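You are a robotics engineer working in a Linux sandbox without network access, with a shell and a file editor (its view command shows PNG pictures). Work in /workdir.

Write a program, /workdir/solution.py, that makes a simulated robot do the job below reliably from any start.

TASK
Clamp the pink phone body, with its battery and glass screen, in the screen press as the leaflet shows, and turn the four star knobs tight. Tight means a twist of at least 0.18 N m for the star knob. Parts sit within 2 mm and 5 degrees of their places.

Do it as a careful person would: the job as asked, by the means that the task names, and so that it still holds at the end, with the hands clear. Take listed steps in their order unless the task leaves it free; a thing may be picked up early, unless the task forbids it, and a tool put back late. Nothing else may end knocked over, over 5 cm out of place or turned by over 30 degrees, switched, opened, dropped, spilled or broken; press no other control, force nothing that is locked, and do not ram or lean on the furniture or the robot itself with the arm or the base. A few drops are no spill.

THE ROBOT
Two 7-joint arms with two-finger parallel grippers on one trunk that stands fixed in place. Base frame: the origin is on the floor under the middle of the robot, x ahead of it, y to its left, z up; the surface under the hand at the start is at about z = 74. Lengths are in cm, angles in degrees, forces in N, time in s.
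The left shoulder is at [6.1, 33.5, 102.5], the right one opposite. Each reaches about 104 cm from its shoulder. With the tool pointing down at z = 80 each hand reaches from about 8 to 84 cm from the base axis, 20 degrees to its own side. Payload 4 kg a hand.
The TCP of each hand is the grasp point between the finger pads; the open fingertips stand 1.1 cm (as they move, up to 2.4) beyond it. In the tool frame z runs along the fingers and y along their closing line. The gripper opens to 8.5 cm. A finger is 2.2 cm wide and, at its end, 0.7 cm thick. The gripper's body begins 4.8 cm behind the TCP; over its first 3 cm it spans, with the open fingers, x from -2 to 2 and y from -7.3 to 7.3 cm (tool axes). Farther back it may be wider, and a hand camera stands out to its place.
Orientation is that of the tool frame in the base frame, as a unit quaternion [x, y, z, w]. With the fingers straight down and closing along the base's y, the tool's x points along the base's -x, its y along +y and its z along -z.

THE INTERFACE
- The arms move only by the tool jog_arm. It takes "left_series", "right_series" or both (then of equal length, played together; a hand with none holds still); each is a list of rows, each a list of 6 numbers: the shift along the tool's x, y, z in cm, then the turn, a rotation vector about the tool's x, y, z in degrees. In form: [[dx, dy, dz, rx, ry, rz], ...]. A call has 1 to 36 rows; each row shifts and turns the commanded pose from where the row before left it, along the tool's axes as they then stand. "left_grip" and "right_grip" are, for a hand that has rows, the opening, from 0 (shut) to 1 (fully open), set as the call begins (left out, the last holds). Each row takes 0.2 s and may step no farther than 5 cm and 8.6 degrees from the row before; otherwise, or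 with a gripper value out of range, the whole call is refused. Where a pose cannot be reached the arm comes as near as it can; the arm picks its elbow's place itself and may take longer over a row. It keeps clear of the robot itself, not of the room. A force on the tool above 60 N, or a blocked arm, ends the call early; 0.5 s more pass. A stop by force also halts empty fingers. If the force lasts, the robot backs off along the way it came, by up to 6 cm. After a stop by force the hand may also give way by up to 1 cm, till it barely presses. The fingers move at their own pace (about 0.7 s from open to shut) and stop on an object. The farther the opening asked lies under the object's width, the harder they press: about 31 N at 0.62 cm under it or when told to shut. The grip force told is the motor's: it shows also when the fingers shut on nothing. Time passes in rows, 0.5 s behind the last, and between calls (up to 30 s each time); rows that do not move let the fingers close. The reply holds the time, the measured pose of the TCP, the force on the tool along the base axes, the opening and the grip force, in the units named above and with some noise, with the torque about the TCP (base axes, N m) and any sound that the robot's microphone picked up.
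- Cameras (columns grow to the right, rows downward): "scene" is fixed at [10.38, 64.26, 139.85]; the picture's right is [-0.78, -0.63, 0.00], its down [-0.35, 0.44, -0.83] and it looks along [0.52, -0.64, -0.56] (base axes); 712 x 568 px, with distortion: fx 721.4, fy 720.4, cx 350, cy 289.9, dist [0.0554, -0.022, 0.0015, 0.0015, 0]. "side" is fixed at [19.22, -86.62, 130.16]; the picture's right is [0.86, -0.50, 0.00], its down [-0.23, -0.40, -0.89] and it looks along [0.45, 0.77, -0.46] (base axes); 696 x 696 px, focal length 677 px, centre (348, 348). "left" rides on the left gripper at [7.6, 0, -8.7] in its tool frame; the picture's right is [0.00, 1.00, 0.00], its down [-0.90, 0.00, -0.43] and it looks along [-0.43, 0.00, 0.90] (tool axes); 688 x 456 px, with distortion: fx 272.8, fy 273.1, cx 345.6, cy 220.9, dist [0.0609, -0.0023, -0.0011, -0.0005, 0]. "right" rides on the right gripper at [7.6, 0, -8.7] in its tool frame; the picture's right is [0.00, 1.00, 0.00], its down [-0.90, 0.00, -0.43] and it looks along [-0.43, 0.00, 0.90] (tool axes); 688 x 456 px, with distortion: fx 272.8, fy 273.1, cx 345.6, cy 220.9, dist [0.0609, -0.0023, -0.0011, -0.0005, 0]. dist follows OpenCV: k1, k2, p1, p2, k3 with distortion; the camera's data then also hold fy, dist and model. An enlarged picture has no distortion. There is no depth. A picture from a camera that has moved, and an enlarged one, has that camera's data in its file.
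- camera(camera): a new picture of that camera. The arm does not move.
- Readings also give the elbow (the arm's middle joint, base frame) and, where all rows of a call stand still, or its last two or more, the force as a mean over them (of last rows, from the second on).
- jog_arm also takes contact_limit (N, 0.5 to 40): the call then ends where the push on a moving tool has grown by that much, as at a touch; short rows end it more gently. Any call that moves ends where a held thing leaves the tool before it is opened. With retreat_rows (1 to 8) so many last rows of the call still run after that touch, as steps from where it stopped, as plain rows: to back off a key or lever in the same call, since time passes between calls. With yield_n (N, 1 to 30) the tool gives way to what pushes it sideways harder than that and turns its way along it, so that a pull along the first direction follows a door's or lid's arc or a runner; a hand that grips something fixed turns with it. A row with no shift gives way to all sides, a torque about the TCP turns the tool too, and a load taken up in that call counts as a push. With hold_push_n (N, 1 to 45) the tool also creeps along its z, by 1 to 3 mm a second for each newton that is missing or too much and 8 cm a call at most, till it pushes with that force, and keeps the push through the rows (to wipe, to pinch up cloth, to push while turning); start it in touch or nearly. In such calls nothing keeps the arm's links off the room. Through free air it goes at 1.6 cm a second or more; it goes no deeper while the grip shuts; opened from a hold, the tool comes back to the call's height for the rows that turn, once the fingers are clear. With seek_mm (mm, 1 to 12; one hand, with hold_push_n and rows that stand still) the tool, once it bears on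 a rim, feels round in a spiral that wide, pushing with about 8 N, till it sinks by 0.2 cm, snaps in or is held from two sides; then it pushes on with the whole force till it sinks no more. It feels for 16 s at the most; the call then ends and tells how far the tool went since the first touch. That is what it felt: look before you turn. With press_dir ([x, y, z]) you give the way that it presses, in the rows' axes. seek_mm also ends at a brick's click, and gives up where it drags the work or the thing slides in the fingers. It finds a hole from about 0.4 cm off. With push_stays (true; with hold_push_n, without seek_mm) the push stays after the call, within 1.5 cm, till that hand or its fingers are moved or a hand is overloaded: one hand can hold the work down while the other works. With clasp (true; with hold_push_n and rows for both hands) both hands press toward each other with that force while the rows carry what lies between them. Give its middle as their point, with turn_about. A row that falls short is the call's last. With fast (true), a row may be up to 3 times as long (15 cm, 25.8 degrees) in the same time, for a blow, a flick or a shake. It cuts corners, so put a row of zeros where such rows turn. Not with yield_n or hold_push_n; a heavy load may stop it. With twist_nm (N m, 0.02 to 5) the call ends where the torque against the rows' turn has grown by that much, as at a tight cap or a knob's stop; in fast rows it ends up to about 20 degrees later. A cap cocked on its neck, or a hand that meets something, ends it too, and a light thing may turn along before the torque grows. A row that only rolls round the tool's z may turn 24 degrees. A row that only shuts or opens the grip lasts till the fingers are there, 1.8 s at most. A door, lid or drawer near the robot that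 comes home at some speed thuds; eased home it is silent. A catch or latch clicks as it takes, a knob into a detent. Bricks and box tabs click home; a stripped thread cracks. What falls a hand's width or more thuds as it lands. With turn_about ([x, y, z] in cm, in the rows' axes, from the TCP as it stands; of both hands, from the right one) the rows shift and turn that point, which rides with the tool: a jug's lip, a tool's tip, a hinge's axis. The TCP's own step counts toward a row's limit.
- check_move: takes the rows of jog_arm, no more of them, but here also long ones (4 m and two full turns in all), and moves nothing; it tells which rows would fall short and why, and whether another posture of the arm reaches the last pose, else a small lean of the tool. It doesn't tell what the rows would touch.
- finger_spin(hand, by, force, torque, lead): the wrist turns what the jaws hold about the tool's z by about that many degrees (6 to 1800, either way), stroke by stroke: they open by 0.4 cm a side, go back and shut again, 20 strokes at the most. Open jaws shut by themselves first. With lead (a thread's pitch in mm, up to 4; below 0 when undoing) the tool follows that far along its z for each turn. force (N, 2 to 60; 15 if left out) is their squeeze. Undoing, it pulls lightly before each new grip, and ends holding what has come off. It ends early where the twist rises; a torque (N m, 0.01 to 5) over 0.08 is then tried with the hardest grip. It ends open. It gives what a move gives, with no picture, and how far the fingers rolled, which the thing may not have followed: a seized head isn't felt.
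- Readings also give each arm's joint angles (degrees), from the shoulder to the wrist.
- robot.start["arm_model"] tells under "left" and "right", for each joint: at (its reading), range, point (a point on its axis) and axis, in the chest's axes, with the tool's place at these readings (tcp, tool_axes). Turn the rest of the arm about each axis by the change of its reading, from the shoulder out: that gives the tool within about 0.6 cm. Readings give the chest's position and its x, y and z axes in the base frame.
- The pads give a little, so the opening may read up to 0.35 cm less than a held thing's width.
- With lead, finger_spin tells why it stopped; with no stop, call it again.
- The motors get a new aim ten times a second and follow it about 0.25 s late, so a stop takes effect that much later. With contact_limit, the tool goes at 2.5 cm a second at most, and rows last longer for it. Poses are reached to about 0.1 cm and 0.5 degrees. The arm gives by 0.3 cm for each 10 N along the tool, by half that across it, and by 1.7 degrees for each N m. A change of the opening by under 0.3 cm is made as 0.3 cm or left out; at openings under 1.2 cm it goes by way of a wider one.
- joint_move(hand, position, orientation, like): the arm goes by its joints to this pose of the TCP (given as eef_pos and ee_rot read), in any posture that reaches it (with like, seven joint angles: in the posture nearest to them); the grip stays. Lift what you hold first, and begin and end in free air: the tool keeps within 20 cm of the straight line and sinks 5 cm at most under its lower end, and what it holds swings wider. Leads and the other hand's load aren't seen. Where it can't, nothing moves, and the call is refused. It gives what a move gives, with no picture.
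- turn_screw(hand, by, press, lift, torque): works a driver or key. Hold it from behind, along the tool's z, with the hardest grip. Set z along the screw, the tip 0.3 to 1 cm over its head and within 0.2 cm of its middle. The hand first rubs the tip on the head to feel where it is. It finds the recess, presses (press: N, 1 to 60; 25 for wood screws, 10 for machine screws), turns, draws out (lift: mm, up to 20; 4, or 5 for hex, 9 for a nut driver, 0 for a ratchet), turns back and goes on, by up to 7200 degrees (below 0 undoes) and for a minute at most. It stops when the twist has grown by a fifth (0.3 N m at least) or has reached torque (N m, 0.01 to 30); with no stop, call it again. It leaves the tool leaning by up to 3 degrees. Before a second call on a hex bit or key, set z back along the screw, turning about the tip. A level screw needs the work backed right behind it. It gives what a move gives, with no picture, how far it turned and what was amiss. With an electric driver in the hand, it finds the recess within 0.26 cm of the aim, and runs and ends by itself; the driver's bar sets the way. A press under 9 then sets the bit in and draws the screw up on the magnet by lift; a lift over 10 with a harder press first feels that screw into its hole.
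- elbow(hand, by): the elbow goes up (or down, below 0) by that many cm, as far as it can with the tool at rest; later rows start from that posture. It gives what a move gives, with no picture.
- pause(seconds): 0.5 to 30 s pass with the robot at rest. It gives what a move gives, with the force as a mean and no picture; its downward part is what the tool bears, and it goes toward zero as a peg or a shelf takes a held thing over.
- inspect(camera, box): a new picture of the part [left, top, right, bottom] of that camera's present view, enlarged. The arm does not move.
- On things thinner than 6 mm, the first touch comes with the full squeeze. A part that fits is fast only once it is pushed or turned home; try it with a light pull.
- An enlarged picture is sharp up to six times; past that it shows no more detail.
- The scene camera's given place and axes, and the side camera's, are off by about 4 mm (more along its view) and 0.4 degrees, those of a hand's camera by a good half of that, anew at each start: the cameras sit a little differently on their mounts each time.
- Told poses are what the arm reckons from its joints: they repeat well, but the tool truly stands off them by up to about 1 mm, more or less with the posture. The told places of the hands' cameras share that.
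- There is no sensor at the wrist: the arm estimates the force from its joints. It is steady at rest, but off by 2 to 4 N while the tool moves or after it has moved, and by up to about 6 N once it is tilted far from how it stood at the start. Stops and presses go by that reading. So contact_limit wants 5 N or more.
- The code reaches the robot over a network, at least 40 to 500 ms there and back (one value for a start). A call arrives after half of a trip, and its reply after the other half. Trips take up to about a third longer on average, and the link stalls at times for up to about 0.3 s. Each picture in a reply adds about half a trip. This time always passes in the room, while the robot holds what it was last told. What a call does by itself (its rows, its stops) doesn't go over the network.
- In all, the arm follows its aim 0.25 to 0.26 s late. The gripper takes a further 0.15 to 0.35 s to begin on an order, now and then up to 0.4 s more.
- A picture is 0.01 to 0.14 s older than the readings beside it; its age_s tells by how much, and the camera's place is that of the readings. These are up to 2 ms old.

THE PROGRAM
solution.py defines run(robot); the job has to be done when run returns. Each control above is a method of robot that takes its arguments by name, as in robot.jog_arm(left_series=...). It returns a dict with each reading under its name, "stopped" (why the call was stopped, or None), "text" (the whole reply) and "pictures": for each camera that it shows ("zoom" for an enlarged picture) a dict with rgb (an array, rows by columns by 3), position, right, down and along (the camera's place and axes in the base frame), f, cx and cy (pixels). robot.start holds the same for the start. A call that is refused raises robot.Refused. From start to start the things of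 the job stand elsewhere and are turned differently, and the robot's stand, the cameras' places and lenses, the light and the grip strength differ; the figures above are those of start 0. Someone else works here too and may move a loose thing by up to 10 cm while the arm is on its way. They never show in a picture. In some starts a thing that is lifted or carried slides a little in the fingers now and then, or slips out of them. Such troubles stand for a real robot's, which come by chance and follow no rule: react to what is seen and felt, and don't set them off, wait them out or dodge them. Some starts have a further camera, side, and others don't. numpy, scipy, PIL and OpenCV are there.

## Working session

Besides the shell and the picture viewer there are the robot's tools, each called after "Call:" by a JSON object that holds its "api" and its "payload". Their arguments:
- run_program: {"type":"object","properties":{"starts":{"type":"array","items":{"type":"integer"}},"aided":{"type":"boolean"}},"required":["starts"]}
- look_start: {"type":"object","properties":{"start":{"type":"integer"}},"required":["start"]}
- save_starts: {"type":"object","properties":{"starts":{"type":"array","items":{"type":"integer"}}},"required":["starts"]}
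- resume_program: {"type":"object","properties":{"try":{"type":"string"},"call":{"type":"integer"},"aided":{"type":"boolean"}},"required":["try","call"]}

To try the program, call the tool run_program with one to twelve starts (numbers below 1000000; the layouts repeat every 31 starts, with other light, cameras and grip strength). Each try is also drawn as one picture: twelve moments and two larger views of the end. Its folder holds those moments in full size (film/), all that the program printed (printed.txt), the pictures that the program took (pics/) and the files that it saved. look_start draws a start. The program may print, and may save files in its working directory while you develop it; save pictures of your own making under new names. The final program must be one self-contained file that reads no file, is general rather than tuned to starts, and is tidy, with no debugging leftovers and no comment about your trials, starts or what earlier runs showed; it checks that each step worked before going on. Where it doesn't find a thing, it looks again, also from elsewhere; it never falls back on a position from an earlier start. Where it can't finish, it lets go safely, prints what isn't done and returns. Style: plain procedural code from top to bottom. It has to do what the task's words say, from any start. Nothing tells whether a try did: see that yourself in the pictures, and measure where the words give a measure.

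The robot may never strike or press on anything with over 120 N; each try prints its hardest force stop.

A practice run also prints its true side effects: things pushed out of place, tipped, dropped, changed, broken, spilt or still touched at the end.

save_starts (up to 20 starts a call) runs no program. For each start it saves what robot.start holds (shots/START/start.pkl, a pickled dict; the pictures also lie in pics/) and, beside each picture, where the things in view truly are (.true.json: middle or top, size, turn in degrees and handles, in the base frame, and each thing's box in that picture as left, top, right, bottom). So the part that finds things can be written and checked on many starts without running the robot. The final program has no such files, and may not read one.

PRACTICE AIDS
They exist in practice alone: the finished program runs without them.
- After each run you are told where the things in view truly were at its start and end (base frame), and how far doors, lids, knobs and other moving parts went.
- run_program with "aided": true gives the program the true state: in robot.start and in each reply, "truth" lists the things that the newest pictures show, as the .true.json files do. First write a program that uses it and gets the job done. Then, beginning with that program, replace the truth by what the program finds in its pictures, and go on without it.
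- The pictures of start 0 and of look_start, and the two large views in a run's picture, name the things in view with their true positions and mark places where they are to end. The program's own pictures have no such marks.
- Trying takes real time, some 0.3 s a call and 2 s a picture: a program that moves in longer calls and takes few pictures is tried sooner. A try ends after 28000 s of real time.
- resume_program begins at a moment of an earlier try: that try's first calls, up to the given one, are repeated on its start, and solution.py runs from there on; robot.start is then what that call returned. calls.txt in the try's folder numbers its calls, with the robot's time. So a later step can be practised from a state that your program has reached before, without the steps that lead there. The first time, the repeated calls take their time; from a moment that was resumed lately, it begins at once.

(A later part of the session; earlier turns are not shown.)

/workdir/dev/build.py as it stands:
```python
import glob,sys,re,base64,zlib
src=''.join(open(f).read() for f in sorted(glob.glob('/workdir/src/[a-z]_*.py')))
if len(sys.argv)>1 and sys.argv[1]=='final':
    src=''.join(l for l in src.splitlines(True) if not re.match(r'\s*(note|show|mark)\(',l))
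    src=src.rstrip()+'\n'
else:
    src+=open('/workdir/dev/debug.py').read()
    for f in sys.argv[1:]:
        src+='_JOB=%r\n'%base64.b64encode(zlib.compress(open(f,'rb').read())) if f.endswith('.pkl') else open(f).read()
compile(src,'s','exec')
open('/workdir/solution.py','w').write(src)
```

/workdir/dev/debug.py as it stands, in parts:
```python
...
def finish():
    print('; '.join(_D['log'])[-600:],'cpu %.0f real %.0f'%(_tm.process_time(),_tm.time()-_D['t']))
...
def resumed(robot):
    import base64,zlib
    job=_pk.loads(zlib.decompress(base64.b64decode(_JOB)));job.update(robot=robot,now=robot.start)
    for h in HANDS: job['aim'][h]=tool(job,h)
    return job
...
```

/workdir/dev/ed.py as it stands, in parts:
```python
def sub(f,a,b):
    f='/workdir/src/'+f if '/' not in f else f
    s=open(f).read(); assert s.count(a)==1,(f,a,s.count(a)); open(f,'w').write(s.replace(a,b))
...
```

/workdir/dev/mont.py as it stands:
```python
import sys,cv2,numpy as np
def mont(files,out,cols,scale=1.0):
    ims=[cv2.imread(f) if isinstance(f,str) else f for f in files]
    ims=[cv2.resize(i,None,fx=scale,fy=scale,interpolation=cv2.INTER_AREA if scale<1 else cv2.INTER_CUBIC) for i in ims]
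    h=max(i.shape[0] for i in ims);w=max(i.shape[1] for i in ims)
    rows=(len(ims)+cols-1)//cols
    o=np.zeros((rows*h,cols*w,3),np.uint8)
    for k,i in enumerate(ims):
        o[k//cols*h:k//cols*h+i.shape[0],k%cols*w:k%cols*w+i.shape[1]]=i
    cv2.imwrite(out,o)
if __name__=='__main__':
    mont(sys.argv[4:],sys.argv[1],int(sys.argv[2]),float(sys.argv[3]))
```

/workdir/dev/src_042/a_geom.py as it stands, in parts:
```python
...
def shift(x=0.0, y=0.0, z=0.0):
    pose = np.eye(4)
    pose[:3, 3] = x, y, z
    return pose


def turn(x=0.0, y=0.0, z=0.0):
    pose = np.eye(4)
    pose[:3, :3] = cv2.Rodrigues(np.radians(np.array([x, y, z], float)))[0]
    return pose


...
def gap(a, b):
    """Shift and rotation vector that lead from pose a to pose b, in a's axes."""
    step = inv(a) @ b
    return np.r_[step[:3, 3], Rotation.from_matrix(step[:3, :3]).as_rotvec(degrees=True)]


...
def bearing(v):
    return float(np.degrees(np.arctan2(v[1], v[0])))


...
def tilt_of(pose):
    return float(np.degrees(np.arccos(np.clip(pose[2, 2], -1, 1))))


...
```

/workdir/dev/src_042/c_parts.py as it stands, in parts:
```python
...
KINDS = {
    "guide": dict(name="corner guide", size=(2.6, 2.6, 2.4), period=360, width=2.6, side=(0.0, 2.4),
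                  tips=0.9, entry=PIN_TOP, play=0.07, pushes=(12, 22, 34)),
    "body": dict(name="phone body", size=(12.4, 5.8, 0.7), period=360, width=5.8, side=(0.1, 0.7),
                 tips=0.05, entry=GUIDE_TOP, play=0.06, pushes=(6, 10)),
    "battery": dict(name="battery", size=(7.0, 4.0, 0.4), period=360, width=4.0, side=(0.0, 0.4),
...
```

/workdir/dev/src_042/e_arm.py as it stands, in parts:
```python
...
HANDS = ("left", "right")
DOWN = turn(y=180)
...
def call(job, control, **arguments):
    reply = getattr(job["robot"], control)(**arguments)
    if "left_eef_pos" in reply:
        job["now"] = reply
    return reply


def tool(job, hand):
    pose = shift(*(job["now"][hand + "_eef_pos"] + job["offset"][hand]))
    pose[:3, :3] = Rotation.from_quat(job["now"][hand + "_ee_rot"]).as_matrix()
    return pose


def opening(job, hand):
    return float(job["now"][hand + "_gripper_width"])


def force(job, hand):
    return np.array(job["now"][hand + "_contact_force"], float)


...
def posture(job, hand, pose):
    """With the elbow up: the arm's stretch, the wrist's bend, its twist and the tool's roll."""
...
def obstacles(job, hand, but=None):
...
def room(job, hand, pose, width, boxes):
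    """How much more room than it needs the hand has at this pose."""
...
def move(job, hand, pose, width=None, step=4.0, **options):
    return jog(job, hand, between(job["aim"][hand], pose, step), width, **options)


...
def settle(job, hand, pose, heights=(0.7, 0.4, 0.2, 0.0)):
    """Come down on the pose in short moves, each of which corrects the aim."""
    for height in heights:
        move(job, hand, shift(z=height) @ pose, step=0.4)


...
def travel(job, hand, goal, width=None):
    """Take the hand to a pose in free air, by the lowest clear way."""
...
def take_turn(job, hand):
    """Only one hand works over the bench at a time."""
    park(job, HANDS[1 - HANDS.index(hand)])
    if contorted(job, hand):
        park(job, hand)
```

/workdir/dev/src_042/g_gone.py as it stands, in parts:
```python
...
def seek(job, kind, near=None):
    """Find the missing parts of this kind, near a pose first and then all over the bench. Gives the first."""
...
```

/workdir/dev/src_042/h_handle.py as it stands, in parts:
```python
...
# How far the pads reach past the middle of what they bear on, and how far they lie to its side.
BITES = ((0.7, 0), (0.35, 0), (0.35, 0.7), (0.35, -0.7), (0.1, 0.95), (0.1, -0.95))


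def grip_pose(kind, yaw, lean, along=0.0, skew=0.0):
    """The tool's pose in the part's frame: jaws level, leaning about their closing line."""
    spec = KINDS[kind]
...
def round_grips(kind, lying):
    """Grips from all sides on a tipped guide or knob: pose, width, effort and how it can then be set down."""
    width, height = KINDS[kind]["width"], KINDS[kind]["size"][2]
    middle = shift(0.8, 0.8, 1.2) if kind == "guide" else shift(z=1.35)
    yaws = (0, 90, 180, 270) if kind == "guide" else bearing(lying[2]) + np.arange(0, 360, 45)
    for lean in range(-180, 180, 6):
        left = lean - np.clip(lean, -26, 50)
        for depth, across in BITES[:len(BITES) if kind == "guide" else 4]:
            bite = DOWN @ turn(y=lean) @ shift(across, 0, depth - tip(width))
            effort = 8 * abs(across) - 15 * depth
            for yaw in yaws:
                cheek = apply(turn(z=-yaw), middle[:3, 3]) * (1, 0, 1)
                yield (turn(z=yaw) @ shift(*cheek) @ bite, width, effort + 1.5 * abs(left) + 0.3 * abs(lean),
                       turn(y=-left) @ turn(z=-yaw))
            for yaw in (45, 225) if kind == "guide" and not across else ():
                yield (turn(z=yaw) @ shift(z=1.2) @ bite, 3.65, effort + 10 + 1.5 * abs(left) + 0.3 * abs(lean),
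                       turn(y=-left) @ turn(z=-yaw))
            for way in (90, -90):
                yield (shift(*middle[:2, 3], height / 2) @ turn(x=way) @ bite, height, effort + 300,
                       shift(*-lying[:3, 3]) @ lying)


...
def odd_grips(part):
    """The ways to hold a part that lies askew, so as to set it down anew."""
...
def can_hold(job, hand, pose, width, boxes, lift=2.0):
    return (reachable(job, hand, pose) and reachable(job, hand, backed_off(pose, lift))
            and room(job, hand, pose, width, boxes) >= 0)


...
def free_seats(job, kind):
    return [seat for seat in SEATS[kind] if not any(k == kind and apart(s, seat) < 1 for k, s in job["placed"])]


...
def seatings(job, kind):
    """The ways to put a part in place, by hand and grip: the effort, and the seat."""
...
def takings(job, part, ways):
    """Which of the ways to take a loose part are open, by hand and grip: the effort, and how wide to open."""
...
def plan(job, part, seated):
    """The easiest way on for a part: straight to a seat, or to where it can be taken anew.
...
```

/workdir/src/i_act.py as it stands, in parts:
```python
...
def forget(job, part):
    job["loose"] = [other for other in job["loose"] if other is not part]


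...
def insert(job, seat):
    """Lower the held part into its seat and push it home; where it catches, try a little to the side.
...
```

```bash
cd /workdir && cat dev/ed.py && python - <<'E'
import sys;sys.path.insert(0,'dev')
from ed import *
sub('h_handle.py','''            for yaw in (45, 225) if kind == "guide" and not across else ():
                yield (turn(z=yaw) @ shift(z=1.2) @ bite, 3.65, effort + 10 + 1.5 * abs(left) + 0.3 * abs(lean),
                       turn(y=-left) @ turn(z=-yaw))
''','''            for yaw, centre, span in DIAGONALS if kind == "guide" and not across else ():
                yield (shift(*centre) @ turn(z=yaw) @ bite, span, effort + 10 + 1.5 * abs(left) + 0.3 * abs(lean),
                       turn(y=-left) @ turn(z=-yaw))
''')
sub('h_handle.py','''(0.1, 0.95), (0.1, -0.95))
''','''(0.1, 0.95), (0.1, -0.95))
# A guide can also be held cornerwise: the tool's yaw, the middle between the pads, and their distance.
DIAGONALS = ((45, (0, 0, 1.2), 3.65), (225, (0, 0, 1.2), 3.65),
             (135, (0.4, 0.4, 1.5), 2.55), (315, (0.4, 0.4, 1.5), 2.55))
''')
E
cat > dev/l29.py <<'E'
exec(open('/workdir/dev/core.py').read())
job=pickle.load(open('runs/043_start29/job_0141.pkl','rb'))
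part=[p for p in job['loose'] if p['kind']=='guide'][0]
part['askew']=True
hand='right'
boxes=obstacles(job,hand,part)
ways=odd_grips(part)
for c in (1,.3):
  tk=takings(dict(job,caution=c),part,ways)
  for (h,k),v in tk.items():
    g=ways[k];pose=part['pose']@g['pose']
    print(c,h,v,g['width'],round(180-tilt_of(pose)),bearing(pose[:2,2]),np.round(posture(job,h,pose),1),room(job,h,pose,v[1]+.3,boxes))
job['loose'].remove(part) if False else forget(job,part)
job['placed'].append(('guide',free_seats(job,'guide')[0]))
for kind in KINDS:
    while free_seats(job,kind):
        seated=seatings(job,kind)
        ps=[(plan(job,p,seated),p) for p in job['loose'] if p['kind']==kind]
        print(kind,[(p['pose'][:2,3],pl and (round(pl['effort']),pl['hand'],'seat' in pl)) for pl,p in ps])
        pl=min((x for x,_ in ps if x),key=lambda x:x['effort'])
        forget(job,pl['part']);job['placed'].append((kind,pl.get('seat',free_seats(job,kind)[0])))
E
OMP_NUM_THREADS=1 python dev/l29.py
```

```text
def sub(f,a,b):
    f='/workdir/src/'+f if '/' not in f else f
    s=open(f).read(); assert s.count(a)==1,(f,a,s.count(a)); open(f,'w').write(s.replace(a,b))
def fn(f,name,text):
    import re
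    f='/workdir/src/'+f
    s=open(f).read(); m=re.search(r'^def %s\(.*?\n\n\n'%name,s,re.S|re.M); assert m,name
    open(f,'w').write(s[:m.start()]+(text.strip('\n')+'\n\n\n' if text.strip() else '')+s[m.end():])
1 right (np.float64(35.133888033943926), 3.9499999999999997) 2.55 42 49.76105873483731 [ 72.   58.3  42.7 -77.5] 0.3308980142710637
1 right (np.float64(40.01296247205194), 3.9499999999999997) 2.55 42 49.76105873483731 [ 71.9  58.1  42.9 -78. ] 0.605911505609476
1 right (np.float64(39.58887480025151), 3.9499999999999997) 2.55 48 49.76105873483731 [ 71.   54.5  53.1 -88.3] 0.930132726158529
1 right (np.float64(44.851702211353214), 3.9499999999999997) 2.55 48 49.76105873483731 [ 70.8  54.5  53.3 -88.7] 0.9119388097640764
1 right (np.float64(53.81607089281117), 3.9499999999999997) 2.55 54 49.76105873483731 [ 70.2  53.6  63.3 -98.5] 0.2176952888595327
1 right (np.float64(59.07935533817472), 3.9499999999999997) 2.55 54 49.76105873483731 [ 70.1  53.6  63.5 -99. ] 0.2585383512628665
0.3 right (np.float64(35.133888033943926), 3.9499999999999997) 2.55 42 49.76105873483731 [ 72.   58.3  42.7 -77.5] 0.3308980142710637
0.3 right (np.float64(40.01296247205194), 3.9499999999999997) 2.55 42 49.76105873483731 [ 71.9  58.1  42.9 -78. ] 0.605911505609476
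0.3 right (np.float64(39.58887480025151), 3.9499999999999997) 2.55 48 49.76105873483731 [ 71.   54.5  53.1 -88.3] 0.930132726158529
0.3 right (np.float64(44.851702211353214), 3.9499999999999997) 2.55 48 49.76105873483731 [ 70.8  54.5  53.3 -88.7] 0.9119388097640764
0.3 right (np.float64(53.81607089281117), 3.9499999999999997) 2.55 54 49.76105873483731 [ 70.2  53.6  63.3 -98.5] 0.2176952888595327
0.3 right (np.float64(59.8824756175927), 3.9499999999999997) 2.55 42 49.761058734837306 [ 72.   58.3  42.7 102.5] -0.6419481749803774
0.3 right (np.float64(59.07935533817472), 3.9499999999999997) 2.55 54 49.76105873483731 [ 70.1  53.6  63.5 -99. ] 0.2585383512628665
0.3 right (np.float64(64.73592792650463), 3.9499999999999997) 2.55 42 49.761058734837306 [ 71.9  58.1  42.9 102. ] -0.38184748606328556
body [(array([54.16 , 25.817]), (2, 'left', True))]
battery [(array([51.315, 17.261]), (2, 'left', True))]
glass [(array([74.149, 29.143]), (2, 'left', True))]
foam [(array([71.205, 20.641]), (2, 'left', True))]
plate [(array([ 56.707, -28.355]), (4, 'right', True))]
bar [(array([39.96 , -5.959]), (2, 'right', True)), (array([ 78.564, -34.401]), (9, 'right', True))]
bar [(array([ 78.564, -34.401]), (9, 'right', True))]
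knob [(array([78.293, -6.369]), (16, 'right', True)), (array([ 74.69 , -21.382]), (0, 'right', True)), (array([ 48.814, -35.07 ]), (1, 'right', True)), (array([ 76.41 , -14.448]), (13, 'right', True))]
knob [(array([78.293, -6.369]), (17, 'right', True)), (array([ 48.814, -35.07 ]), (1, 'right', True)), (array([ 76.41 , -14.448]), (13, 'right', True))]
knob [(array([78.293, -6.369]), (17, 'right', True)), (array([ 76.41 , -14.448]), (13, 'right', True))]
knob [(array([78.293, -6.369]), (40, 'right', False))]
```

```bash
cd /workdir && cat dev/debug.py && sed -i 's/n<3/n<1/' dev/xr.py && python dev/build.py runs/043_start29/job_0141.pkl dev/xr.py; cat src/g_gone.py
```

```text
# ======== development only
import pickle as _pk, time as _tm, os as _os
np.set_printoptions(precision=2,suppress=True,linewidth=220)
_D={'n':0,'k':0,'log':[],'t':_tm.time(),'clock':0}
def note(*a):
    line=' '.join(['[%d %.0fs]'%(_D['n'],_D['clock'])]+[str(round(float(x),2) if isinstance(x,(float,np.floating)) else x) for x in a])
    open('log.txt','a').write(line+'\n')
    if isinstance(a[0],str) and a[0].isupper() and a[0] not in('PLAN','PLACED'): _D['log'].append(line[:90])
def finish():
    print('; '.join(_D['log'])[-600:],'cpu %.0f real %.0f'%(_tm.process_time(),_tm.time()-_D['t']))
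def show(tag,shot,*fits):
    img=np.clip(shot['rgb'][:,:,::-1]*1.2,0,255).astype(np.uint8).copy()
    for fit in fits:
        for m in fit['matches']:
            if m['shot']['rgb'] is not shot['rgb']: continue
            px=project(m['shot'],apply(fit['pose'],m['point']))[0];a=agreement(m,fit['pose'],.09)
            for p,w in zip(px,a): cv2.circle(img,(int(p[0]*16),int(p[1]*16)),16,(0,255,0) if w>.5 else (255,0,255),-1,cv2.LINE_AA,4)
    cv2.putText(img,'%d %s %s'%(_D['n'],tag,' '.join('%.2f'%f['share'] for f in fits)),(5,20),0,.7,(0,255,255),2)
    _D['k']+=1
    cv2.imwrite('dbg_%04d_%s.jpg'%(_D['n'],tag.replace(' ','_')),img)
_call=call
def call(job,control,**arguments):
    r=_call(job,control,**arguments);_D['n']+=1;_D['clock']=r.get('clock',_D['clock'])
    extra=[l for l in r['text'].split('\n') if not l.startswith(('left_','right_','chest','clock','left joints','right joints'))] if control not in('inspect','camera') else []
    if extra: note('   <%s>'%control,' | '.join(extra)[:300])
    return r
def mark(job,name=None):
    if 'shots' in job: job=dict(job,shots=[dict(s,rgb=cv2.imencode('.jpg',np.clip(s['rgb'],0,255).astype(np.uint8),[1,95])[1]) for s in job['shots']])
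    _pk.dump({k:v for k,v in job.items() if k not in('robot','now')},open(name or 'job_%04d.pkl'%_D['n'],'wb'))
def resumed(robot):
    import base64,zlib
    job=_pk.loads(zlib.decompress(base64.b64decode(_JOB)));job.update(robot=robot,now=robot.start)
    for h in HANDS: job['aim'][h]=tool(job,h)
    return job
_run=run
def run(robot):
    _run(robot);finish()
# ---------------------------------------------------------------- finding a part that has fallen

FACINGS = 16
MARKED = ("body", "battery", "glass")  # flat parts with a face that has to be up


def middle_of(kind):
    return 1.42 if kind == "knob" else KINDS[kind]["size"][2] / 2


@lru_cache(maxsize=None)
def wire_of(kind):
    """A part's coarse outline, round its middle; of a knob, the head alone."""
    x, y, z = KINDS[kind]["size"]
    outline = {"guide": ell(0), "knob": circle(1.33, count=12)}.get(kind, oblong(x / 2, y / 2))
    half = z - middle_of(kind)
    return solid([(outline, -half), (outline, half)], ANY, spacing=0.5 + x / 12)


def border_maps(shot, kind):
    """For each way that a border can face: how far each pixel is from a border of the part's tone."""
    strongest = np.hypot(shot["gx"], shot["gy"]).argmax(2)[..., None]
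    gx, gy = ((40 * np.take_along_axis(shot[k], strongest, 2)[..., 0]).astype(np.int16) for k in ("gx", "gy"))
    y, x = np.nonzero(cv2.Canny(gx, gy, 70, 160, L2gradient=True))
    toned = likeness(shot["rgb"], TONES[kind]) > 0.4
    maps = np.ones((FACINGS, *toned.shape), np.uint8)
    for way in (1.0, -1.0):
        outward = unit(way * np.c_[gx[y, x], gy[y, x]])
        u, v = np.clip(np.c_[x, y] - 3 * outward, 0, shot["size"] - 1).round().astype(int).T
        facing = np.floor(np.arctan2(outward[:, 1], outward[:, 0]) * FACINGS / (2 * np.pi)).astype(int)
        for k in (facing, facing + 1):
            maps[k[toned[v, u]] % FACINGS, y[toned[v, u]], x[toned[v, u]]] = 0
    return np.array([np.minimum(cv2.distanceTransform(m, cv2.DIST_L2, 3), 200) for m in maps])


def outline_scores(views, wire, turns, places, blur):
    """How well the wire's outline lies on borders in all views, for many poses at once."""
    total = 0.0
    for shot, maps in views:
        offsets = places - shot["pose"][:3, 3]
        eyes = -np.einsum("nij,ni->nj", turns, offsets)
        s1, s2 = (eyes @ wire[k].T - (wire[k] * wire["point"]).sum(1) for k in ("face1", "face2"))
        n, m = np.nonzero(s1 * s2 < 0)
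        local = (shot["pose"][:3, :3].T @ turns)[n]
        points = np.einsum("nij,nj->ni", local, wire["point"][m]) + (offsets @ shot["pose"][:3, :3])[n]
        outward = np.einsum("nij,nj->ni", local[:, :2],
                            abs(s2[n, m, None]) * wire["face1"][m] + abs(s1[n, m, None]) * wire["face2"][m])
        facing = np.round(np.arctan2(outward[:, 1], outward[:, 0]) * FACINGS / (2 * np.pi)).astype(int)
        x, y = np.clip(points[:, :2] / points[:, 2:] * shot["f"] + shot["centre"] + 0.5,
                       0, shot["size"] - 1).astype(int).T
        near = 1 / (1 + (maps[facing % FACINGS, y, x] * points[:, 2] / (shot["f"][0] * blur)) ** 2)
        total += np.bincount(n, near * wire["length"][m]) / np.bincount(n, wire["length"][m])
    return total / len(views)


def any_poses(shots, kind, point, reach, taken):
    """Likely poses, in any attitude, of a part that lies round a point of the bench; the best first."""
    dice, count = np.random.default_rng(0), 20000
    views, wire = [(shot, border_maps(shot, kind)) for shot in shots], wire_of(kind)
    slant = {"guide": (60, 60), "knob": (50, 50), "bar": (45, 15)}.get(kind, (22, 15))
    seeds = []
    for _ in range(8):
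        turns = (Rotation.from_rotvec(dice.uniform(0, (0, 0, 360), (count, 3)), degrees=True)
                 * Rotation.from_rotvec(dice.normal(0, (*slant, 0), (count, 3)), degrees=True)).as_matrix()
        places = point + np.c_[dice.uniform(-reach, reach, (count, 2)), 7 * dice.random(count) ** 1.5]
        scores = outline_scores(views, wire, turns, places, 0.6) * (distances(places, taken) > -0.2)
        best = np.argsort(-scores)[:25]
        seeds.append((turns[best], places[best]))
    turns, places = (np.concatenate(column) for column in zip(*seeds))
    arms = np.sqrt((wire["point"] ** 2).sum(1).max() - (wire["point"] ** 2).max(0))
    for blur in np.geomspace(0.6, 0.08, 36):
        steps = dice.normal(0, blur, (len(places), 24, 6)) * np.linspace(0, 1.2, 24)[:, None]
        places = (places[:, None] + steps[..., :3]).reshape(-1, 3)
        turns = np.repeat(turns, 24, 0) @ Rotation.from_rotvec((steps[..., 3:] / arms).reshape(-1, 3)).as_matrix()
        scores = outline_scores(views, wire, turns, places, blur)
        best = np.arange(0, len(places), 24) + scores.reshape(-1, 24).argmax(1)
        turns, places, scores = turns[best], places[best], scores[best]
    found = []
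    for k in np.argsort(-scores * (distances(places, taken) > -0.2)):
        pose = shift(*places[k])
        pose[:3, :3] = turns[k]
        if len(found) < 10 and all(norm(gap(pose, other) / (1, 1, 1, 20, 20, 20)) > 1 for other in found):
            found.append(pose)
    found += [level(pose, pose[2, 3]) for pose in found[:2]]
    return [pose @ shift(z=-middle_of(kind)) for pose in found]


def turned_over(kind, pose):
    return pose @ shift(z=2 * middle_of(kind)) @ turn(*(180 * unit(np.array([1.0, kind == "guide", 0]))))


def right_way_up(kind, pose):
    """Of a part with the same outline from both sides, the pose that stands more upright."""
    return turned_over(kind, pose) if kind != "knob" and pose[2, 2] < 0 else pose


def look_alikes(kind, pose):
    """The poses in which a part has the same coarse outline."""
    if kind == "knob":
        return turned(pose, range(0, 60, 15)) + turned(turned_over(kind, pose), range(0, 60, 15))
    pose = right_way_up(kind, pose)
    return [pose, pose @ turn(z=180), turned_over(kind, pose)] if kind in MARKED else [pose]


def face_down(kind, pose):
    return kind in MARKED and pose[2, 2] < 0


def far_fetched(kind, pose):
    """The share of its edges that a fit forfeits where no markings can bear it out."""
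    return 0.15 * (kind in RAILS and abs(pose[2, 2]) < 0.5) + 0.15 * face_down(kind, pose)


def fit_fallen(job, hand, shots, kind, point, reach, guesses):
    """Fit a part in any attitude to pictures from several places. Gives the likely fits, the best first."""
    cover, middle = cover_of(job, hand, shift(*point)), np.array([[0, 0, middle_of(kind)]])
    ground = [obstacle(job["press"][hand], -9.5, 9.5, -6.2, 6.2, -9, PLATE_TOP),
              obstacle(job["site"], -200, 200, -200, 200, -20, 0)]
    known = [(k, job["press"][hand] @ seat) for k, seat in job["placed"]]
    known += [(part["kind"], part["pose"]) for part in job["loose"]]
    taken = ground + [obstacle(pose, *(np.array(part_box(k)) + (0, 0, 0, 0, -0.2, 0.25))) for k, pose in known]
    starts = [start for pose in any_poses(shots, kind, point, reach, taken) + guesses
              for start in look_alikes(kind, pose)]
    fits = [refine(shots, OVER_PRESS[kind], start, (1, 1, 1, 10, 10, 10), 0.25, cover) for start in starts + guesses]
    fits = [dict(fit, **{key: fit[key] - far_fetched(kind, fit["pose"]) for key in ("share", "weakest")})
            for fit in fits if not face_down(kind, fit["pose"]) or distances(apply(fit["pose"], middle), taken) > 0]
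    return [fit for fit in sorted(fits, key=quality, reverse=True)
            if fit["share"] > 0.4 and fit["length"] > 3 * sum(KINDS[kind]["size"][:2])
            and distances(apply(fit["pose"], SKINS[kind]["point"]), ground).min() > -0.5
            and all(norm(apply(pose, middle) - apply(fit["pose"], middle)) > 0.75 * KINDS[kind]["size"][2]
                    for k, pose in known if k == kind)
            and np.median([tone_share(shot, kind, fit["pose"], cover) for shot in shots]) > 0.4]


def look_round(job, hand, point, reach):
    """Pictures from three sides of what lies within reach of a point."""
    shots = []
    for offset in ((0, 8, 0), (-7, 0, 0), (0, -8, 0)):
        pose = view_pose(job, hand, point + offset, 25)
        if pose is not None:
            travel(job, hand, pose, FULL_WIDTH)
            shots.append(look(job, hand, point + box_points(-reach, reach, -reach, reach, -2, 1, 99)))
    return shots


def locate(job, kind, near):
    """Look for a part that may lie anyhow near the pose, widely and then closely, and note it if it is there."""
    point = near[:3, 3]
    hand, size = "left" if point[1] > 0 else "right", KINDS[kind]["size"][0]
    bench = job["press"][hand][2, 3]
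    take_turn(job, hand)
    shots = look_round(job, hand, np.r_[point[:2], bench + 2], 11)
    mark(dict(job, shots=[{k: v for k, v in s.items() if k not in ("gx", "gy")} for s in shots], seek=(hand, kind, np.r_[point[:2], bench], 11)), "loc_%04d.pkl" % _D["n"])
    rough = fit_fallen(job, hand, shots, kind, np.r_[point[:2], bench], 11, [near]) if len(shots) > 1 else []
    guesses = [fit["pose"] for fit in rough]
    for guess in guesses[:1] + [other for other in guesses if apart(other, guesses[0]) > 4][:1]:
        middle = apply(guess, (0, 0, middle_of(kind)))
        close = look_round(job, hand, middle, size / 2 + 1.5)
        mark(dict(job, shots=[{k: v for k, v in s.items() if k not in ("gx", "gy")} for s in close], seek=(hand, kind, np.r_[middle[:2], bench], 2.5)), "loc_%04d.pkl" % _D["n"])
        for fit in fit_fallen(job, hand, close + shots[len(close):], kind, np.r_[middle[:2], bench], 2.5, [guess]):
            if fit["share"] > 0.58 and fit["share"] + 2 * fit["ends"] > 1.52 and fit["weakest"] > 0.2:
                note("  fallen", kind, fit["pose"][:3, 3], round(tilt_of(fit["pose"])), round(yaw_of(fit["pose"])), fit["share"], fit["ends"], fit["weakest"], gap(guess, fit["pose"]).round(1))
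                show("fallen0 " + kind, close[0], fit); show("fallen1 " + kind, close[len(close) // 2], fit); show("fallen2 " + kind, close[-1], fit)
                pose = right_way_up(kind, fit["pose"])
                heights = [z for z in supports(job, hand, kind) if abs(z - pose[2, 3]) < 0.3]
                flat = bool(heights) and tilt_of(pose) < (8 if size < 3 else 3)
                over = face_down(kind, fit["pose"])
                job["loose"].append({"kind": kind, "pose": level(pose, heights[0]) if flat else pose,
                                     "askew": over or not flat, "face down": over, "measured": True})
                return
        note("  not there", kind, middle)


def seek(job, kind, near=None):
    """Find the missing parts of this kind, near a pose first and then all over the bench. Gives the first."""
    known, job["glimpses"] = len(job["loose"]), []
    if near is not None:
        locate(job, kind, near)
    survey(job, [kind], near)
    places = [job["site"] @ shift(x, y) for x in range(-38, 39, 19) for y in (-23, -6, 11)]
    places.sort(key=lambda place: apart(place, job["site"] if near is None else near))
    places = [pose for k, pose in job["glimpses"] if k == kind] + places
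    for k, place in enumerate(places):
        if missing(job, kind) and all(apart(place, earlier) > 3 for earlier in places[:k]):
            locate(job, kind, place)
    return next((part for part in job["loose"][known:] if part["kind"] == kind), None)
```

Call:
{"api": "resume_program", "payload": {"try": "043_start29", "call": 141}}

```text
start 29: the program ran to its end; ended at 369 s after 55 calls; force stops 0; side effects: none; picture: runs/044_start29/film.png
truly, at the start (base frame, cm): corner guide middle [68.7, -15.7, 75.2], turned -39.0 degrees; corner guide middle [56.2, -17.1, 75.2], turned -66.0 degrees; corner guide middle [91.5, -28.9, 75.2], turned 95.0 degrees; corner guide middle [54.8, -9.7, 75.2], turned -55.0 degrees; pink phone body middle [54.2, 25.8, 75.3], turned -18.0 degrees; slim battery middle [51.4, 17.2, 75.2], turned -18.0 degrees; glass screen middle [74.2, 29.1, 75.1], turned -19.0 degrees; foam pad middle [71.3, 20.6, 75.3], turned -19.0 degrees; pressure plate middle [56.7, -28.3, 74.5], turned -81.0 degrees; cross bar middle [40.0, -6.0, 74.5], turned 91.0 degrees; cross bar middle [78.6, -34.4, 74.5], turned -143.0 degrees; star knob middle [74.7, -21.4, 75.0], turned -149.0 degrees; star knob middle [76.4, -14.4, 75.0], turned -166.0 degrees; star knob middle [48.9, -35.0, 75.0], turned 110.0 degrees; star knob middle [78.4, -6.4, 75.0], turned 82.0 degrees; parts rest middle [52.8, 21.5, 74.5], turned -108.0 degrees
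truly, at the end (base frame, cm): corner guide middle [62.9, 6.0, 76.6], turned 90.0 degrees; corner guide middle [68.2, -5.9, 76.6], turned -90.0 degrees; corner guide middle [62.9, -6.0, 76.6], turned -180.0 degrees; corner guide middle [68.2, 5.9, 76.6], turned 0.0 degrees; pink phone body middle [54.2, 25.8, 75.3], turned -18.0 degrees; slim battery middle [51.4, 17.2, 75.2], turned -18.0 degrees; glass screen middle [74.2, 29.1, 75.1], turned -19.0 degrees; foam pad middle [71.3, 20.6, 75.3], turned -19.0 degrees; pressure plate middle [56.7, -28.3, 74.5], turned -81.0 degrees; cross bar middle [40.0, -6.0, 74.5], turned 91.0 degrees; cross bar middle [78.6, -34.4, 74.5], turned -143.0 degrees; star knob middle [74.7, -21.4, 75.0], turned -149.0 degrees; star knob middle [76.4, -14.4, 75.0], turned -166.0 degrees; star knob middle [48.9, -35.0, 75.0], turned 110.0 degrees; star knob middle [78.4, -6.4, 75.0], turned 82.0 degrees; yellow lead middle [45.8, 49.0, 74.2]
[0 0s] NOPLAN guide; [12 275s] NOPLAN guide; [22 301s] ASIDE guide [53.5  -1.99 73.99] 0 0.0 cpu 15 real 296
```

```bash
cd /workdir && dev/lg 044_start29 0 60 | cut -c1-170; sed -n 195,330p runs/042_start143/calls.txt | awk '{printf "%s ", $0; if (NR%8==0) print ""}'; cat dev/pn.py; ls runs/042_start143/pics | wc -l
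```

```text
[0] NOPLAN guide
[12] fallen guide [91.51 -28.83 73.98] 0 95 0.78 0.74 0.75 [0 0 0 0 -0.5 0.]
[12] NOPLAN guide
[12] PLAN guide right [0.42 1.22 -2.79 48.97 20.28 -127.56] 3.95 [91.51 -28.83 73.94] 0 []
[14] askew guide [0.02 -0.03 0 0.02 -0.18 0.22] 0.92
[20] gripped 2.52 43.4 [-0.01 -0.04 -0.05 -0.19 0.05 -0.12]
[22] held guide [0.02 0 0 -0.17 0.26 0.35] 0.91 0.87 1.0 2.52
[22] ASIDE guide [53.5 -1.99 73.99] 0 0.0
[24] held guide [0 0.01 0.01 0 0.18 -0.04] 0.9 0.84 1.0 2.52
[28] PLAN guide left [-0.3 0 -3.33 0 0 0.] 4.0 [53.5 -2.07 73.94] 0 ['seat']
[31] sight guide [53.49 -2.09 73.94] [-0.01 0.02 0 0 -0.01 -0.33] 0.92 0.91 18.27 1.0
[37] gripped 2.6 43.0 [0 -0.05 -0.04 0.1 0.33 0.]
[39] held guide [0.06 -0.07 -0.04 -0.34 -0.79 0.01] 0.97 0.92 1.0 2.6
[41] held guide [0 -0.01 0 -0.03 -0.09 -0.32] 0.96 0.88 1.0 2.6
[42] press [-0.03 0.03 0 -0.13 0 -0.06] 0.8 0.78 163.92
[46] hover [0.02 -0.03 1.05 0.07 0.2 0.11] [0.8 2.6 0.7]
[47] entered [0.05 0.02 0.4 0.18 -0.03 -0.01] 0.9 [-2.2 1.4 -0.6]
[48] held guide [0 -0.01 0 -0.09 -0.06 0.02] 0.95 0.86 1.0 2.6
[49] <jog_arm> stopped in row 9 force
[49] pushed 12 [0.05 -0.02 -0.02 -0.14 -0.09 0.02] [-1.7 2.6 0.4]
[50] held guide [0 0 0 -0.08 -0.08 -0.09] 0.93 0.87 1.0 2.6
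[53] press [-0.04 -0.01 0 -0.01 -0.05 -0.03] 0.81 0.79 187.37
[54] PLACED guide [-0.05 0.06 -0.01 0.22 0.31 0.63] 0.91 0.91 1.0
195 248.6 s jog_arm 196 249.3 s jog_arm 197 251.4 s jog_arm 198 253.0 s jog_arm 199 253.1 s inspect 200 256.8 s jog_arm 201 258.2 s jog_arm 202 259.6 s jog_arm 
203 263.6 s jog_arm 204 268.5 s jog_arm 205 268.6 s inspect 206 270.2 s jog_arm 207 270.3 s inspect 208 272.0 s jog_arm 209 272.1 s inspect 210 278.9 s jog_arm 
211 279.0 s inspect 212 280.9 s jog_arm 213 280.9 s inspect 214 282.6 s jog_arm 215 282.7 s inspect 216 290.8 s jog_arm 217 295.8 s jog_arm 218 295.8 s inspect 
219 298.1 s jog_arm 220 299.1 s jog_arm 221 299.8 s jog_arm 222 302.0 s jog_arm 223 302.8 s jog_arm 224 304.9 s jog_arm 225 306.5 s jog_arm 226 306.5 s inspect 
227 308.5 s jog_arm 228 308.6 s inspect 229 309.8 s jog_arm 230 312.2 s jog_arm 231 313.8 s jog_arm 232 315.4 s jog_arm 233 317.2 s jog_arm 234 317.3 s inspect 
235 321.7 s jog_arm 236 326.1 s jog_arm 237 326.2 s inspect 238 328.1 s jog_arm 239 328.1 s inspect 240 330.5 s jog_arm 241 330.6 s inspect 242 337.7 s jog_arm 
243 337.8 s inspect 244 339.4 s jog_arm 245 339.5 s inspect 246 341.2 s jog_arm 247 341.3 s inspect 248 350.9 s jog_arm 249 350.9 s inspect 250 353.4 s jog_arm 
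251 354.1 s jog_arm 252 354.9 s jog_arm 253 356.1 s jog_arm 254 356.9 s jog_arm 255 359.1 s jog_arm 256 360.4 s jog_arm 257 360.5 s inspect 258 364.7 s jog_arm 
259 366.5 s jog_arm 260 368.1 s jog_arm 261 371.3 s jog_arm 262 371.4 s inspect 263 373.1 s jog_arm 264 373.1 s inspect 265 374.8 s jog_arm 266 374.9 s inspect 
267 382.2 s jog_arm 268 382.2 s inspect 269 384.1 s jog_arm 270 384.2 s inspect 271 385.9 s jog_arm 272 386.0 s inspect 273 393.5 s jog_arm 274 393.6 s inspect 
275 395.9 s jog_arm 276 396.8 s jog_arm 277 397.6 s jog_arm 278 398.8 s jog_arm 279 399.6 s jog_arm 280 401.3 s jog_arm 281 403.5 s jog_arm 282 404.9 s jog_arm 
283 408.1 s jog_arm 284 408.2 s inspect 285 409.9 s jog_arm 286 409.9 s inspect 287 411.6 s jog_arm 288 411.7 s inspect 289 419.1 s jog_arm 290 419.1 s inspect 
291 421.0 s jog_arm 292 421.1 s inspect 293 422.7 s jog_arm 294 422.8 s inspect 295 431.2 s jog_arm 296 436.5 s jog_arm 297 436.5 s inspect 298 438.8 s jog_arm 
299 439.8 s jog_arm 300 440.5 s jog_arm 301 441.7 s jog_arm 302 442.5 s jog_arm 303 444.1 s jog_arm 304 445.5 s jog_arm 305 447.1 s jog_arm 306 448.5 s jog_arm 
307 453.6 s jog_arm 308 457.4 s jog_arm 309 457.4 s inspect 310 459.1 s jog_arm 311 459.2 s inspect 312 461.6 s jog_arm 313 461.7 s inspect 314 469.4 s jog_arm 
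315 469.5 s inspect 316 471.5 s jog_arm 317 471.6 s inspect 318 474.0 s jog_arm 319 474.1 s inspect 320 482.2 s jog_arm 321 488.0 s jog_arm 322 488.1 s inspect 
323 490.5 s jog_arm 324 491.3 s jog_arm 325 492.1 s jog_arm 326 493.2 s jog_arm 327 494.0 s jog_arm 328 495.8 s jog_arm 329 497.9 s jog_arm 330 499.6 s jog_arm 
import sys,glob,os,cv2
sys.path.insert(0,'/workdir/dev')
from mont import mont
run=sys.argv[1]
calls=[int(l.split()[0]) for l in open(f'/workdir/runs/{run}/calls.txt') if l.split()[-1] in('camera','inspect')]
fs=sorted((f for f in glob.glob(f'/workdir/runs/{run}/pics/*.png') if '/000_' not in f),key=lambda f:int(os.path.basename(f).split('_')[0]))
ims=[]
for n in map(int,sys.argv[4:]):
    i=cv2.imread(fs[calls.index(n)]);cv2.putText(i,str(n),(5,30),0,1,(0,255,255),2);ims.append(i)
mont(ims,'/workdir/view/pn.png',int(sys.argv[2]),float(sys.argv[3]))
390
```

```bash
cd /workdir && python dev/pn.py 042_start143 4 0.55 218 226 228 234 249 257 268 274 289 297 315 322 && ls runs/043_start143/*.pkl; grep -n "PLAN" runs/043_start143/log.txt | head -8 | cut -c1-150; cat dev/xb.py
```

```text
28:[63 80s] PLAN guide right [ -0.     0.3   -3.33  -0.     0.   -90.  ] 4.0 [ 59.03 -19.59  73.93] 0 ['seat']
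42:[88 110s] PLAN guide right [-0.3   0.   -3.33  0.    0.    0.  ] 4.0 [ 51.65 -45.29  73.93] 0 ['seat']
52:[115 152s] PLAN guide right [-0.8   0.   -2.93  0.    0.    0.  ] 4.0 [ 57.44 -13.    75.4 ] 0 []
58:[131 180s] PLAN guide right [-0.3   0.   -3.33  0.    0.    0.  ] 4.0 [40.51 -7.02 73.94] 0 ['seat']
72:[156 208s] PLAN guide right [  -0.3    -0.     -3.33   -0.     -0.   -180.  ] 4.0 [ 74.26 -12.17  73.94] 0 ['seat']
86:[181 237s] PLAN guide right [-0.43  0.   -3.42  0.    5.    0.  ] 4.0 [ 78.72 -36.75  73.93] 0 ['seat']
100:[206 269s] PLAN body left [  -0.     -0.     -2.03   -0.     -0.   -180.  ] 7.2 [42.32  7.89 74.96] 0 ['seat']
114:[232 304s] PLAN battery left [  -0.     -0.     -2.41   -0.     -0.   -180.  ] 5.4 [46.75  0.18 74.93] 0 ['seat']

def run(robot):
    job=resumed(robot)
    hand='left';seat=SEATS['battery'][0]
    part=[p for p in job['loose'] if p['kind']=='battery'][0];forget(job,part)
    def tr(tag):
        r=call(job,'camera',camera='left')
        print(tag,[(t['centre'],t['yaw'],t['tilt']) for t in r['truth'] if 'batt' in str(t.get('name')) or 'body' in str(t.get('name'))])
    global tamp
    _t=tamp
    def tamp(*a):
        h=_t(*a);tr('%s %.2f'%(a[4],h));return h
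    tr('start')
    print(check_seated(job,{'hand':hand,'seat':seat,'part':part,'grasp':{'held':grip_pose('battery',180,0)}},job['press'][hand]@seat))
    finish()Traceback (most recent call last):
  File "/workdir/dev/pn.py", line 9, in <module>
    i=cv2.imread(fs[calls.index(n)]);cv2.putText(i,str(n),(5,30),0,1,(0,255,255),2);ims.append(i)
                    ~~~~~~~~~~~^^^
ValueError: 289 is not in list
```

View /workdir/view/pn.png

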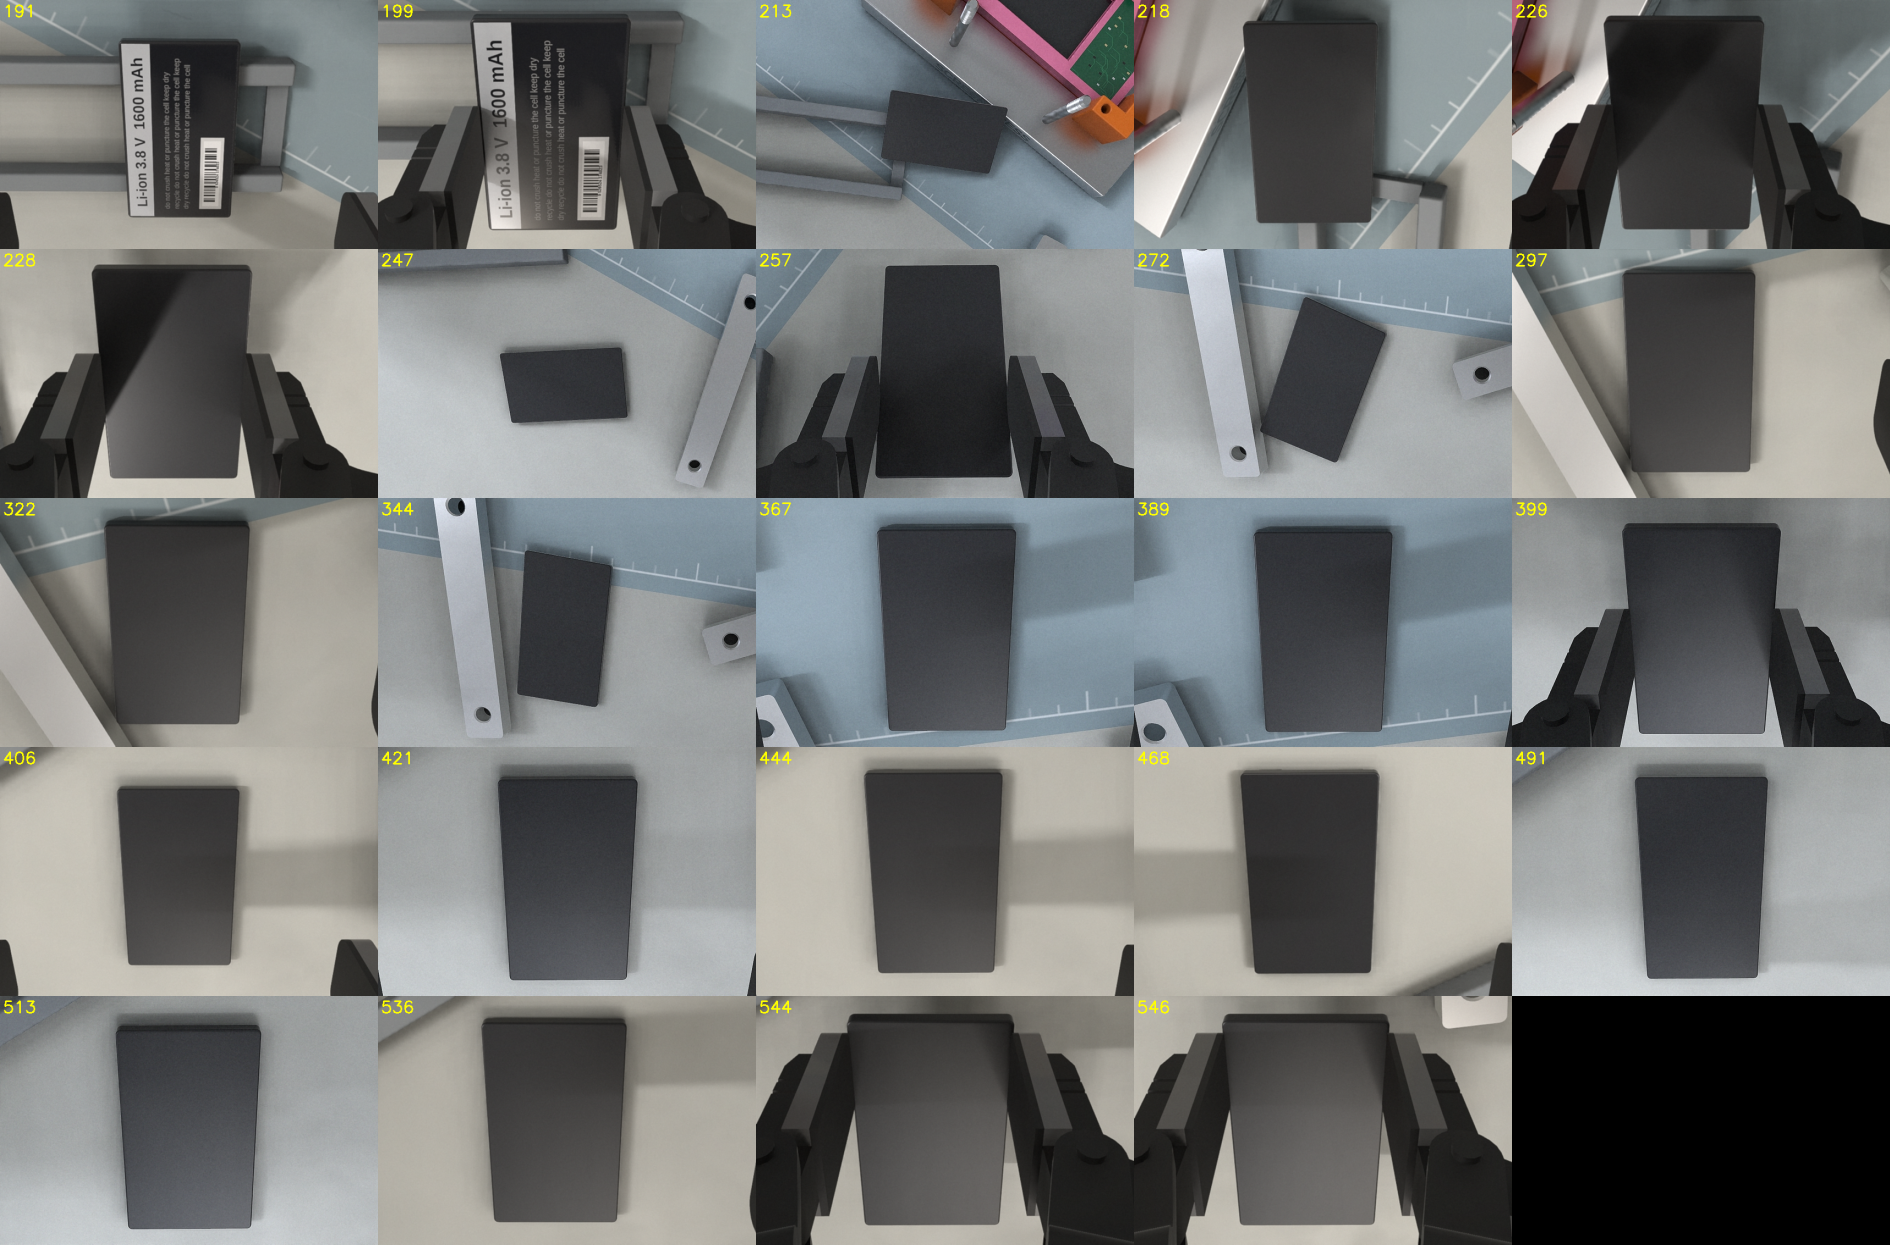

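```bash
cd /workdir && ls runs/043_start143/*.pkl | head -12; cat > dev/xg.py <<'E'

def truth_of(job,name):
    r=call(job,'camera',camera='scene')
    t=[t for t in r['truth'] if name in str(t.get('name'))]
    return t[0] if t else None
def run(robot):
    job=resumed(robot)
    job['loose']=[p for p in job['loose'] if p['kind']!='battery']
    t=[t for t in robot.start['truth'] if 'batt' in t['name']][0]
    print(t, {h:tool(job,h)[:3,3] for h in HANDS})
    pose=shift(t['centre'][0],t['centre'][1],job['press']['left'][2,3])
    part=seek(job,'battery',pose)
    ch=plan(job,part,{});hand=ch['hand'];print(hand,part,gap(DOWN,ch['grasp']['pose']))
    take_turn(job,hand)
    for lean in (0,20,30,40,48):
      for yaw in (0,180):
        goal=part['pose']@shift(z=-.12)@grip_pose('battery',yaw,lean,1.5)
        if not can_hold(job,hand,goal,5,obstacles(job,hand,part)): continue
        travel(job,hand,shift(z=3)@goal,4.9)
        settle(job,hand,shift(z=.6)@goal)
        out=[]
        for z in (.4,.2,0,-.2,-.4,-.6,-.8):
            move(job,hand,shift(z=z)@goal,touching=True)
            out.append((z,round(tool(job,hand)[2,3]-goal[2,3],2),round(force(job,hand)[2],1)))
            if force(job,hand)[2]>10: break
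        print(lean,yaw,opening(job,hand),[tuple(map(float,o)) for o in out])
        move(job,hand,shift(z=3)@goal)
        break
    finish()
E
python dev/build.py runs/043_start143/job_0232.pkl dev/xg.py
```

```text
runs/043_start143/job.pkl
runs/043_start143/job_0063.pkl
runs/043_start143/job_0088.pkl
runs/043_start143/job_0115.pkl
runs/043_start143/job_0131.pkl
runs/043_start143/job_0156.pkl
runs/043_start143/job_0181.pkl
runs/043_start143/job_0206.pkl
runs/043_start143/job_0232.pkl
runs/043_start143/job_0272.pkl
runs/043_start143/job_0297.pkl
runs/043_start143/job_0322.pkl
```

Call:
{"api": "resume_program", "payload": {"try": "042_start143", "call": 247, "aided": true}}

```text
start 143: the program crashed; ended at 341 s after 0 calls; force stops 0; side effects: none; picture: runs/045_start143/film.png
truly, at the start (base frame, cm): corner guide middle [78.8, -36.7, 75.2], turned 163.0 degrees; corner guide middle [51.7, -45.3, 75.2], turned 118.0 degrees; corner guide middle [59.1, -19.6, 75.2], turned 94.0 degrees; corner guide middle [74.3, -12.2, 75.2], turned 32.0 degrees; pink phone body middle [42.3, 8.0, 75.3], turned 30.0 degrees; slim battery middle [46.8, 0.2, 75.2], turned 30.0 degrees; glass screen middle [63.4, 26.4, 75.1], turned -10.0 degrees; foam pad middle [61.8, 17.5, 75.3], turned -10.0 degrees; pressure plate middle [61.7, -33.7, 74.5], turned -5.0 degrees; cross bar middle [47.4, -31.4, 74.5], turned -155.0 degrees; cross bar middle [44.7, -15.1, 74.5], turned 99.0 degrees; star knob middle [73.2, -26.3, 75.0], turned 164.0 degrees; star knob middle [66.8, -41.5, 75.0], turned -74.0 degrees; star knob middle [61.2, -25.5, 75.0], turned 72.0 degrees; star knob middle [67.6, -18.6, 75.0], turned 104.0 degrees; parts rest middle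 [44.6, 4.1, 74.5], turned -60.0 degrees
truly, at the end (base frame, cm): 
Traceback (most recent call last):
  File "solution.py", line 2334, in run
    t=[t for t in robot.start['truth'] if 'batt' in t['name']][0]
      ~~~~~~~~~~~~~~~~~~~~~~~~~~~~~~~~~~~~~~~~~~~~~~~~~~~~~~~~^^^
IndexError: list index out of range
```

```bash
cd /workdir && python - <<'E'
s=open('dev/xg.py').read()
s=s.replace("""    r=call(job,'camera',camera='scene')
    t=[t for t in r['truth'] if name in str(t.get('name'))]
    return t[0] if t else None""","""    for c in ('left','right','scene'):
        r=call(job,'camera',camera=c)
        t=[t for t in r['truth'] if name in str(t.get('name'))]
        if t: return {k:t[0][k] for k in ('centre','yaw','tilt')}""")
s=s.replace("t=[t for t in robot.start['truth'] if 'batt' in t['name']][0]","t=truth_of(job,'batt')")
open('dev/xg.py','w').write(s)
E
python dev/build.py runs/043_start143/job_0232.pkl dev/xg.py
```

```text
(no output)
```

Call:
{"api": "resume_program", "payload": {"try": "042_start143", "call": 247, "aided": true}}

```text
start 143: the program crashed; ended at 342 s after 3 calls; force stops 0; side effects: none; picture: runs/046_start143/film.png
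truly, at the start (base frame, cm): corner guide middle [78.8, -36.7, 75.2], turned 163.0 degrees; corner guide middle [51.7, -45.3, 75.2], turned 118.0 degrees; corner guide middle [59.1, -19.6, 75.2], turned 94.0 degrees; corner guide middle [74.3, -12.2, 75.2], turned 32.0 degrees; pink phone body middle [42.3, 8.0, 75.3], turned 30.0 degrees; slim battery middle [46.8, 0.2, 75.2], turned 30.0 degrees; glass screen middle [63.4, 26.4, 75.1], turned -10.0 degrees; foam pad middle [61.8, 17.5, 75.3], turned -10.0 degrees; pressure plate middle [61.7, -33.7, 74.5], turned -5.0 degrees; cross bar middle [47.4, -31.4, 74.5], turned -155.0 degrees; cross bar middle [44.7, -15.1, 74.5], turned 99.0 degrees; star knob middle [73.2, -26.3, 75.0], turned 164.0 degrees; star knob middle [66.8, -41.5, 75.0], turned -74.0 degrees; star knob middle [61.2, -25.5, 75.0], turned 72.0 degrees; star knob middle [67.6, -18.6, 75.0], turned 104.0 degrees; parts rest middle [44.6, 4.1, 74.5], turned -60.0 degrees
truly, at the end (base frame, cm): 
None {'left': array([42.1 , 44.95, 98.49]), 'right': array([ 39.69, -15.55,  89.17])}
Traceback (most recent call last):
  File "solution.py", line 2337, in run
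    pose=shift(t['centre'][0],t['centre'][1],job['press']['left'][2,3])
               ~^^^^^^^^^^
TypeError: 'NoneType' object is not subscriptable
```

```bash
cd /workdir && python - <<'E'
s=open('dev/xg.py').read()
s=s.replace("t=truth_of(job,'batt')","t={'centre':(42,-6)}")
open('dev/xg.py','w').write(s)
E
python dev/build.py runs/043_start143/job_0232.pkl dev/xg.py; cat runs/046_start143/calls.txt | tail -4; ls runs/046_start143/pics
```

```text
247 341.3 s inspect
248 341.4 s camera
249 341.5 s camera
250 341.6 s camera
285_zoom.json
285_zoom.png
286_left.json
286_left.png
287_right.json
287_right.png
288_scene.json
288_scene.png
```

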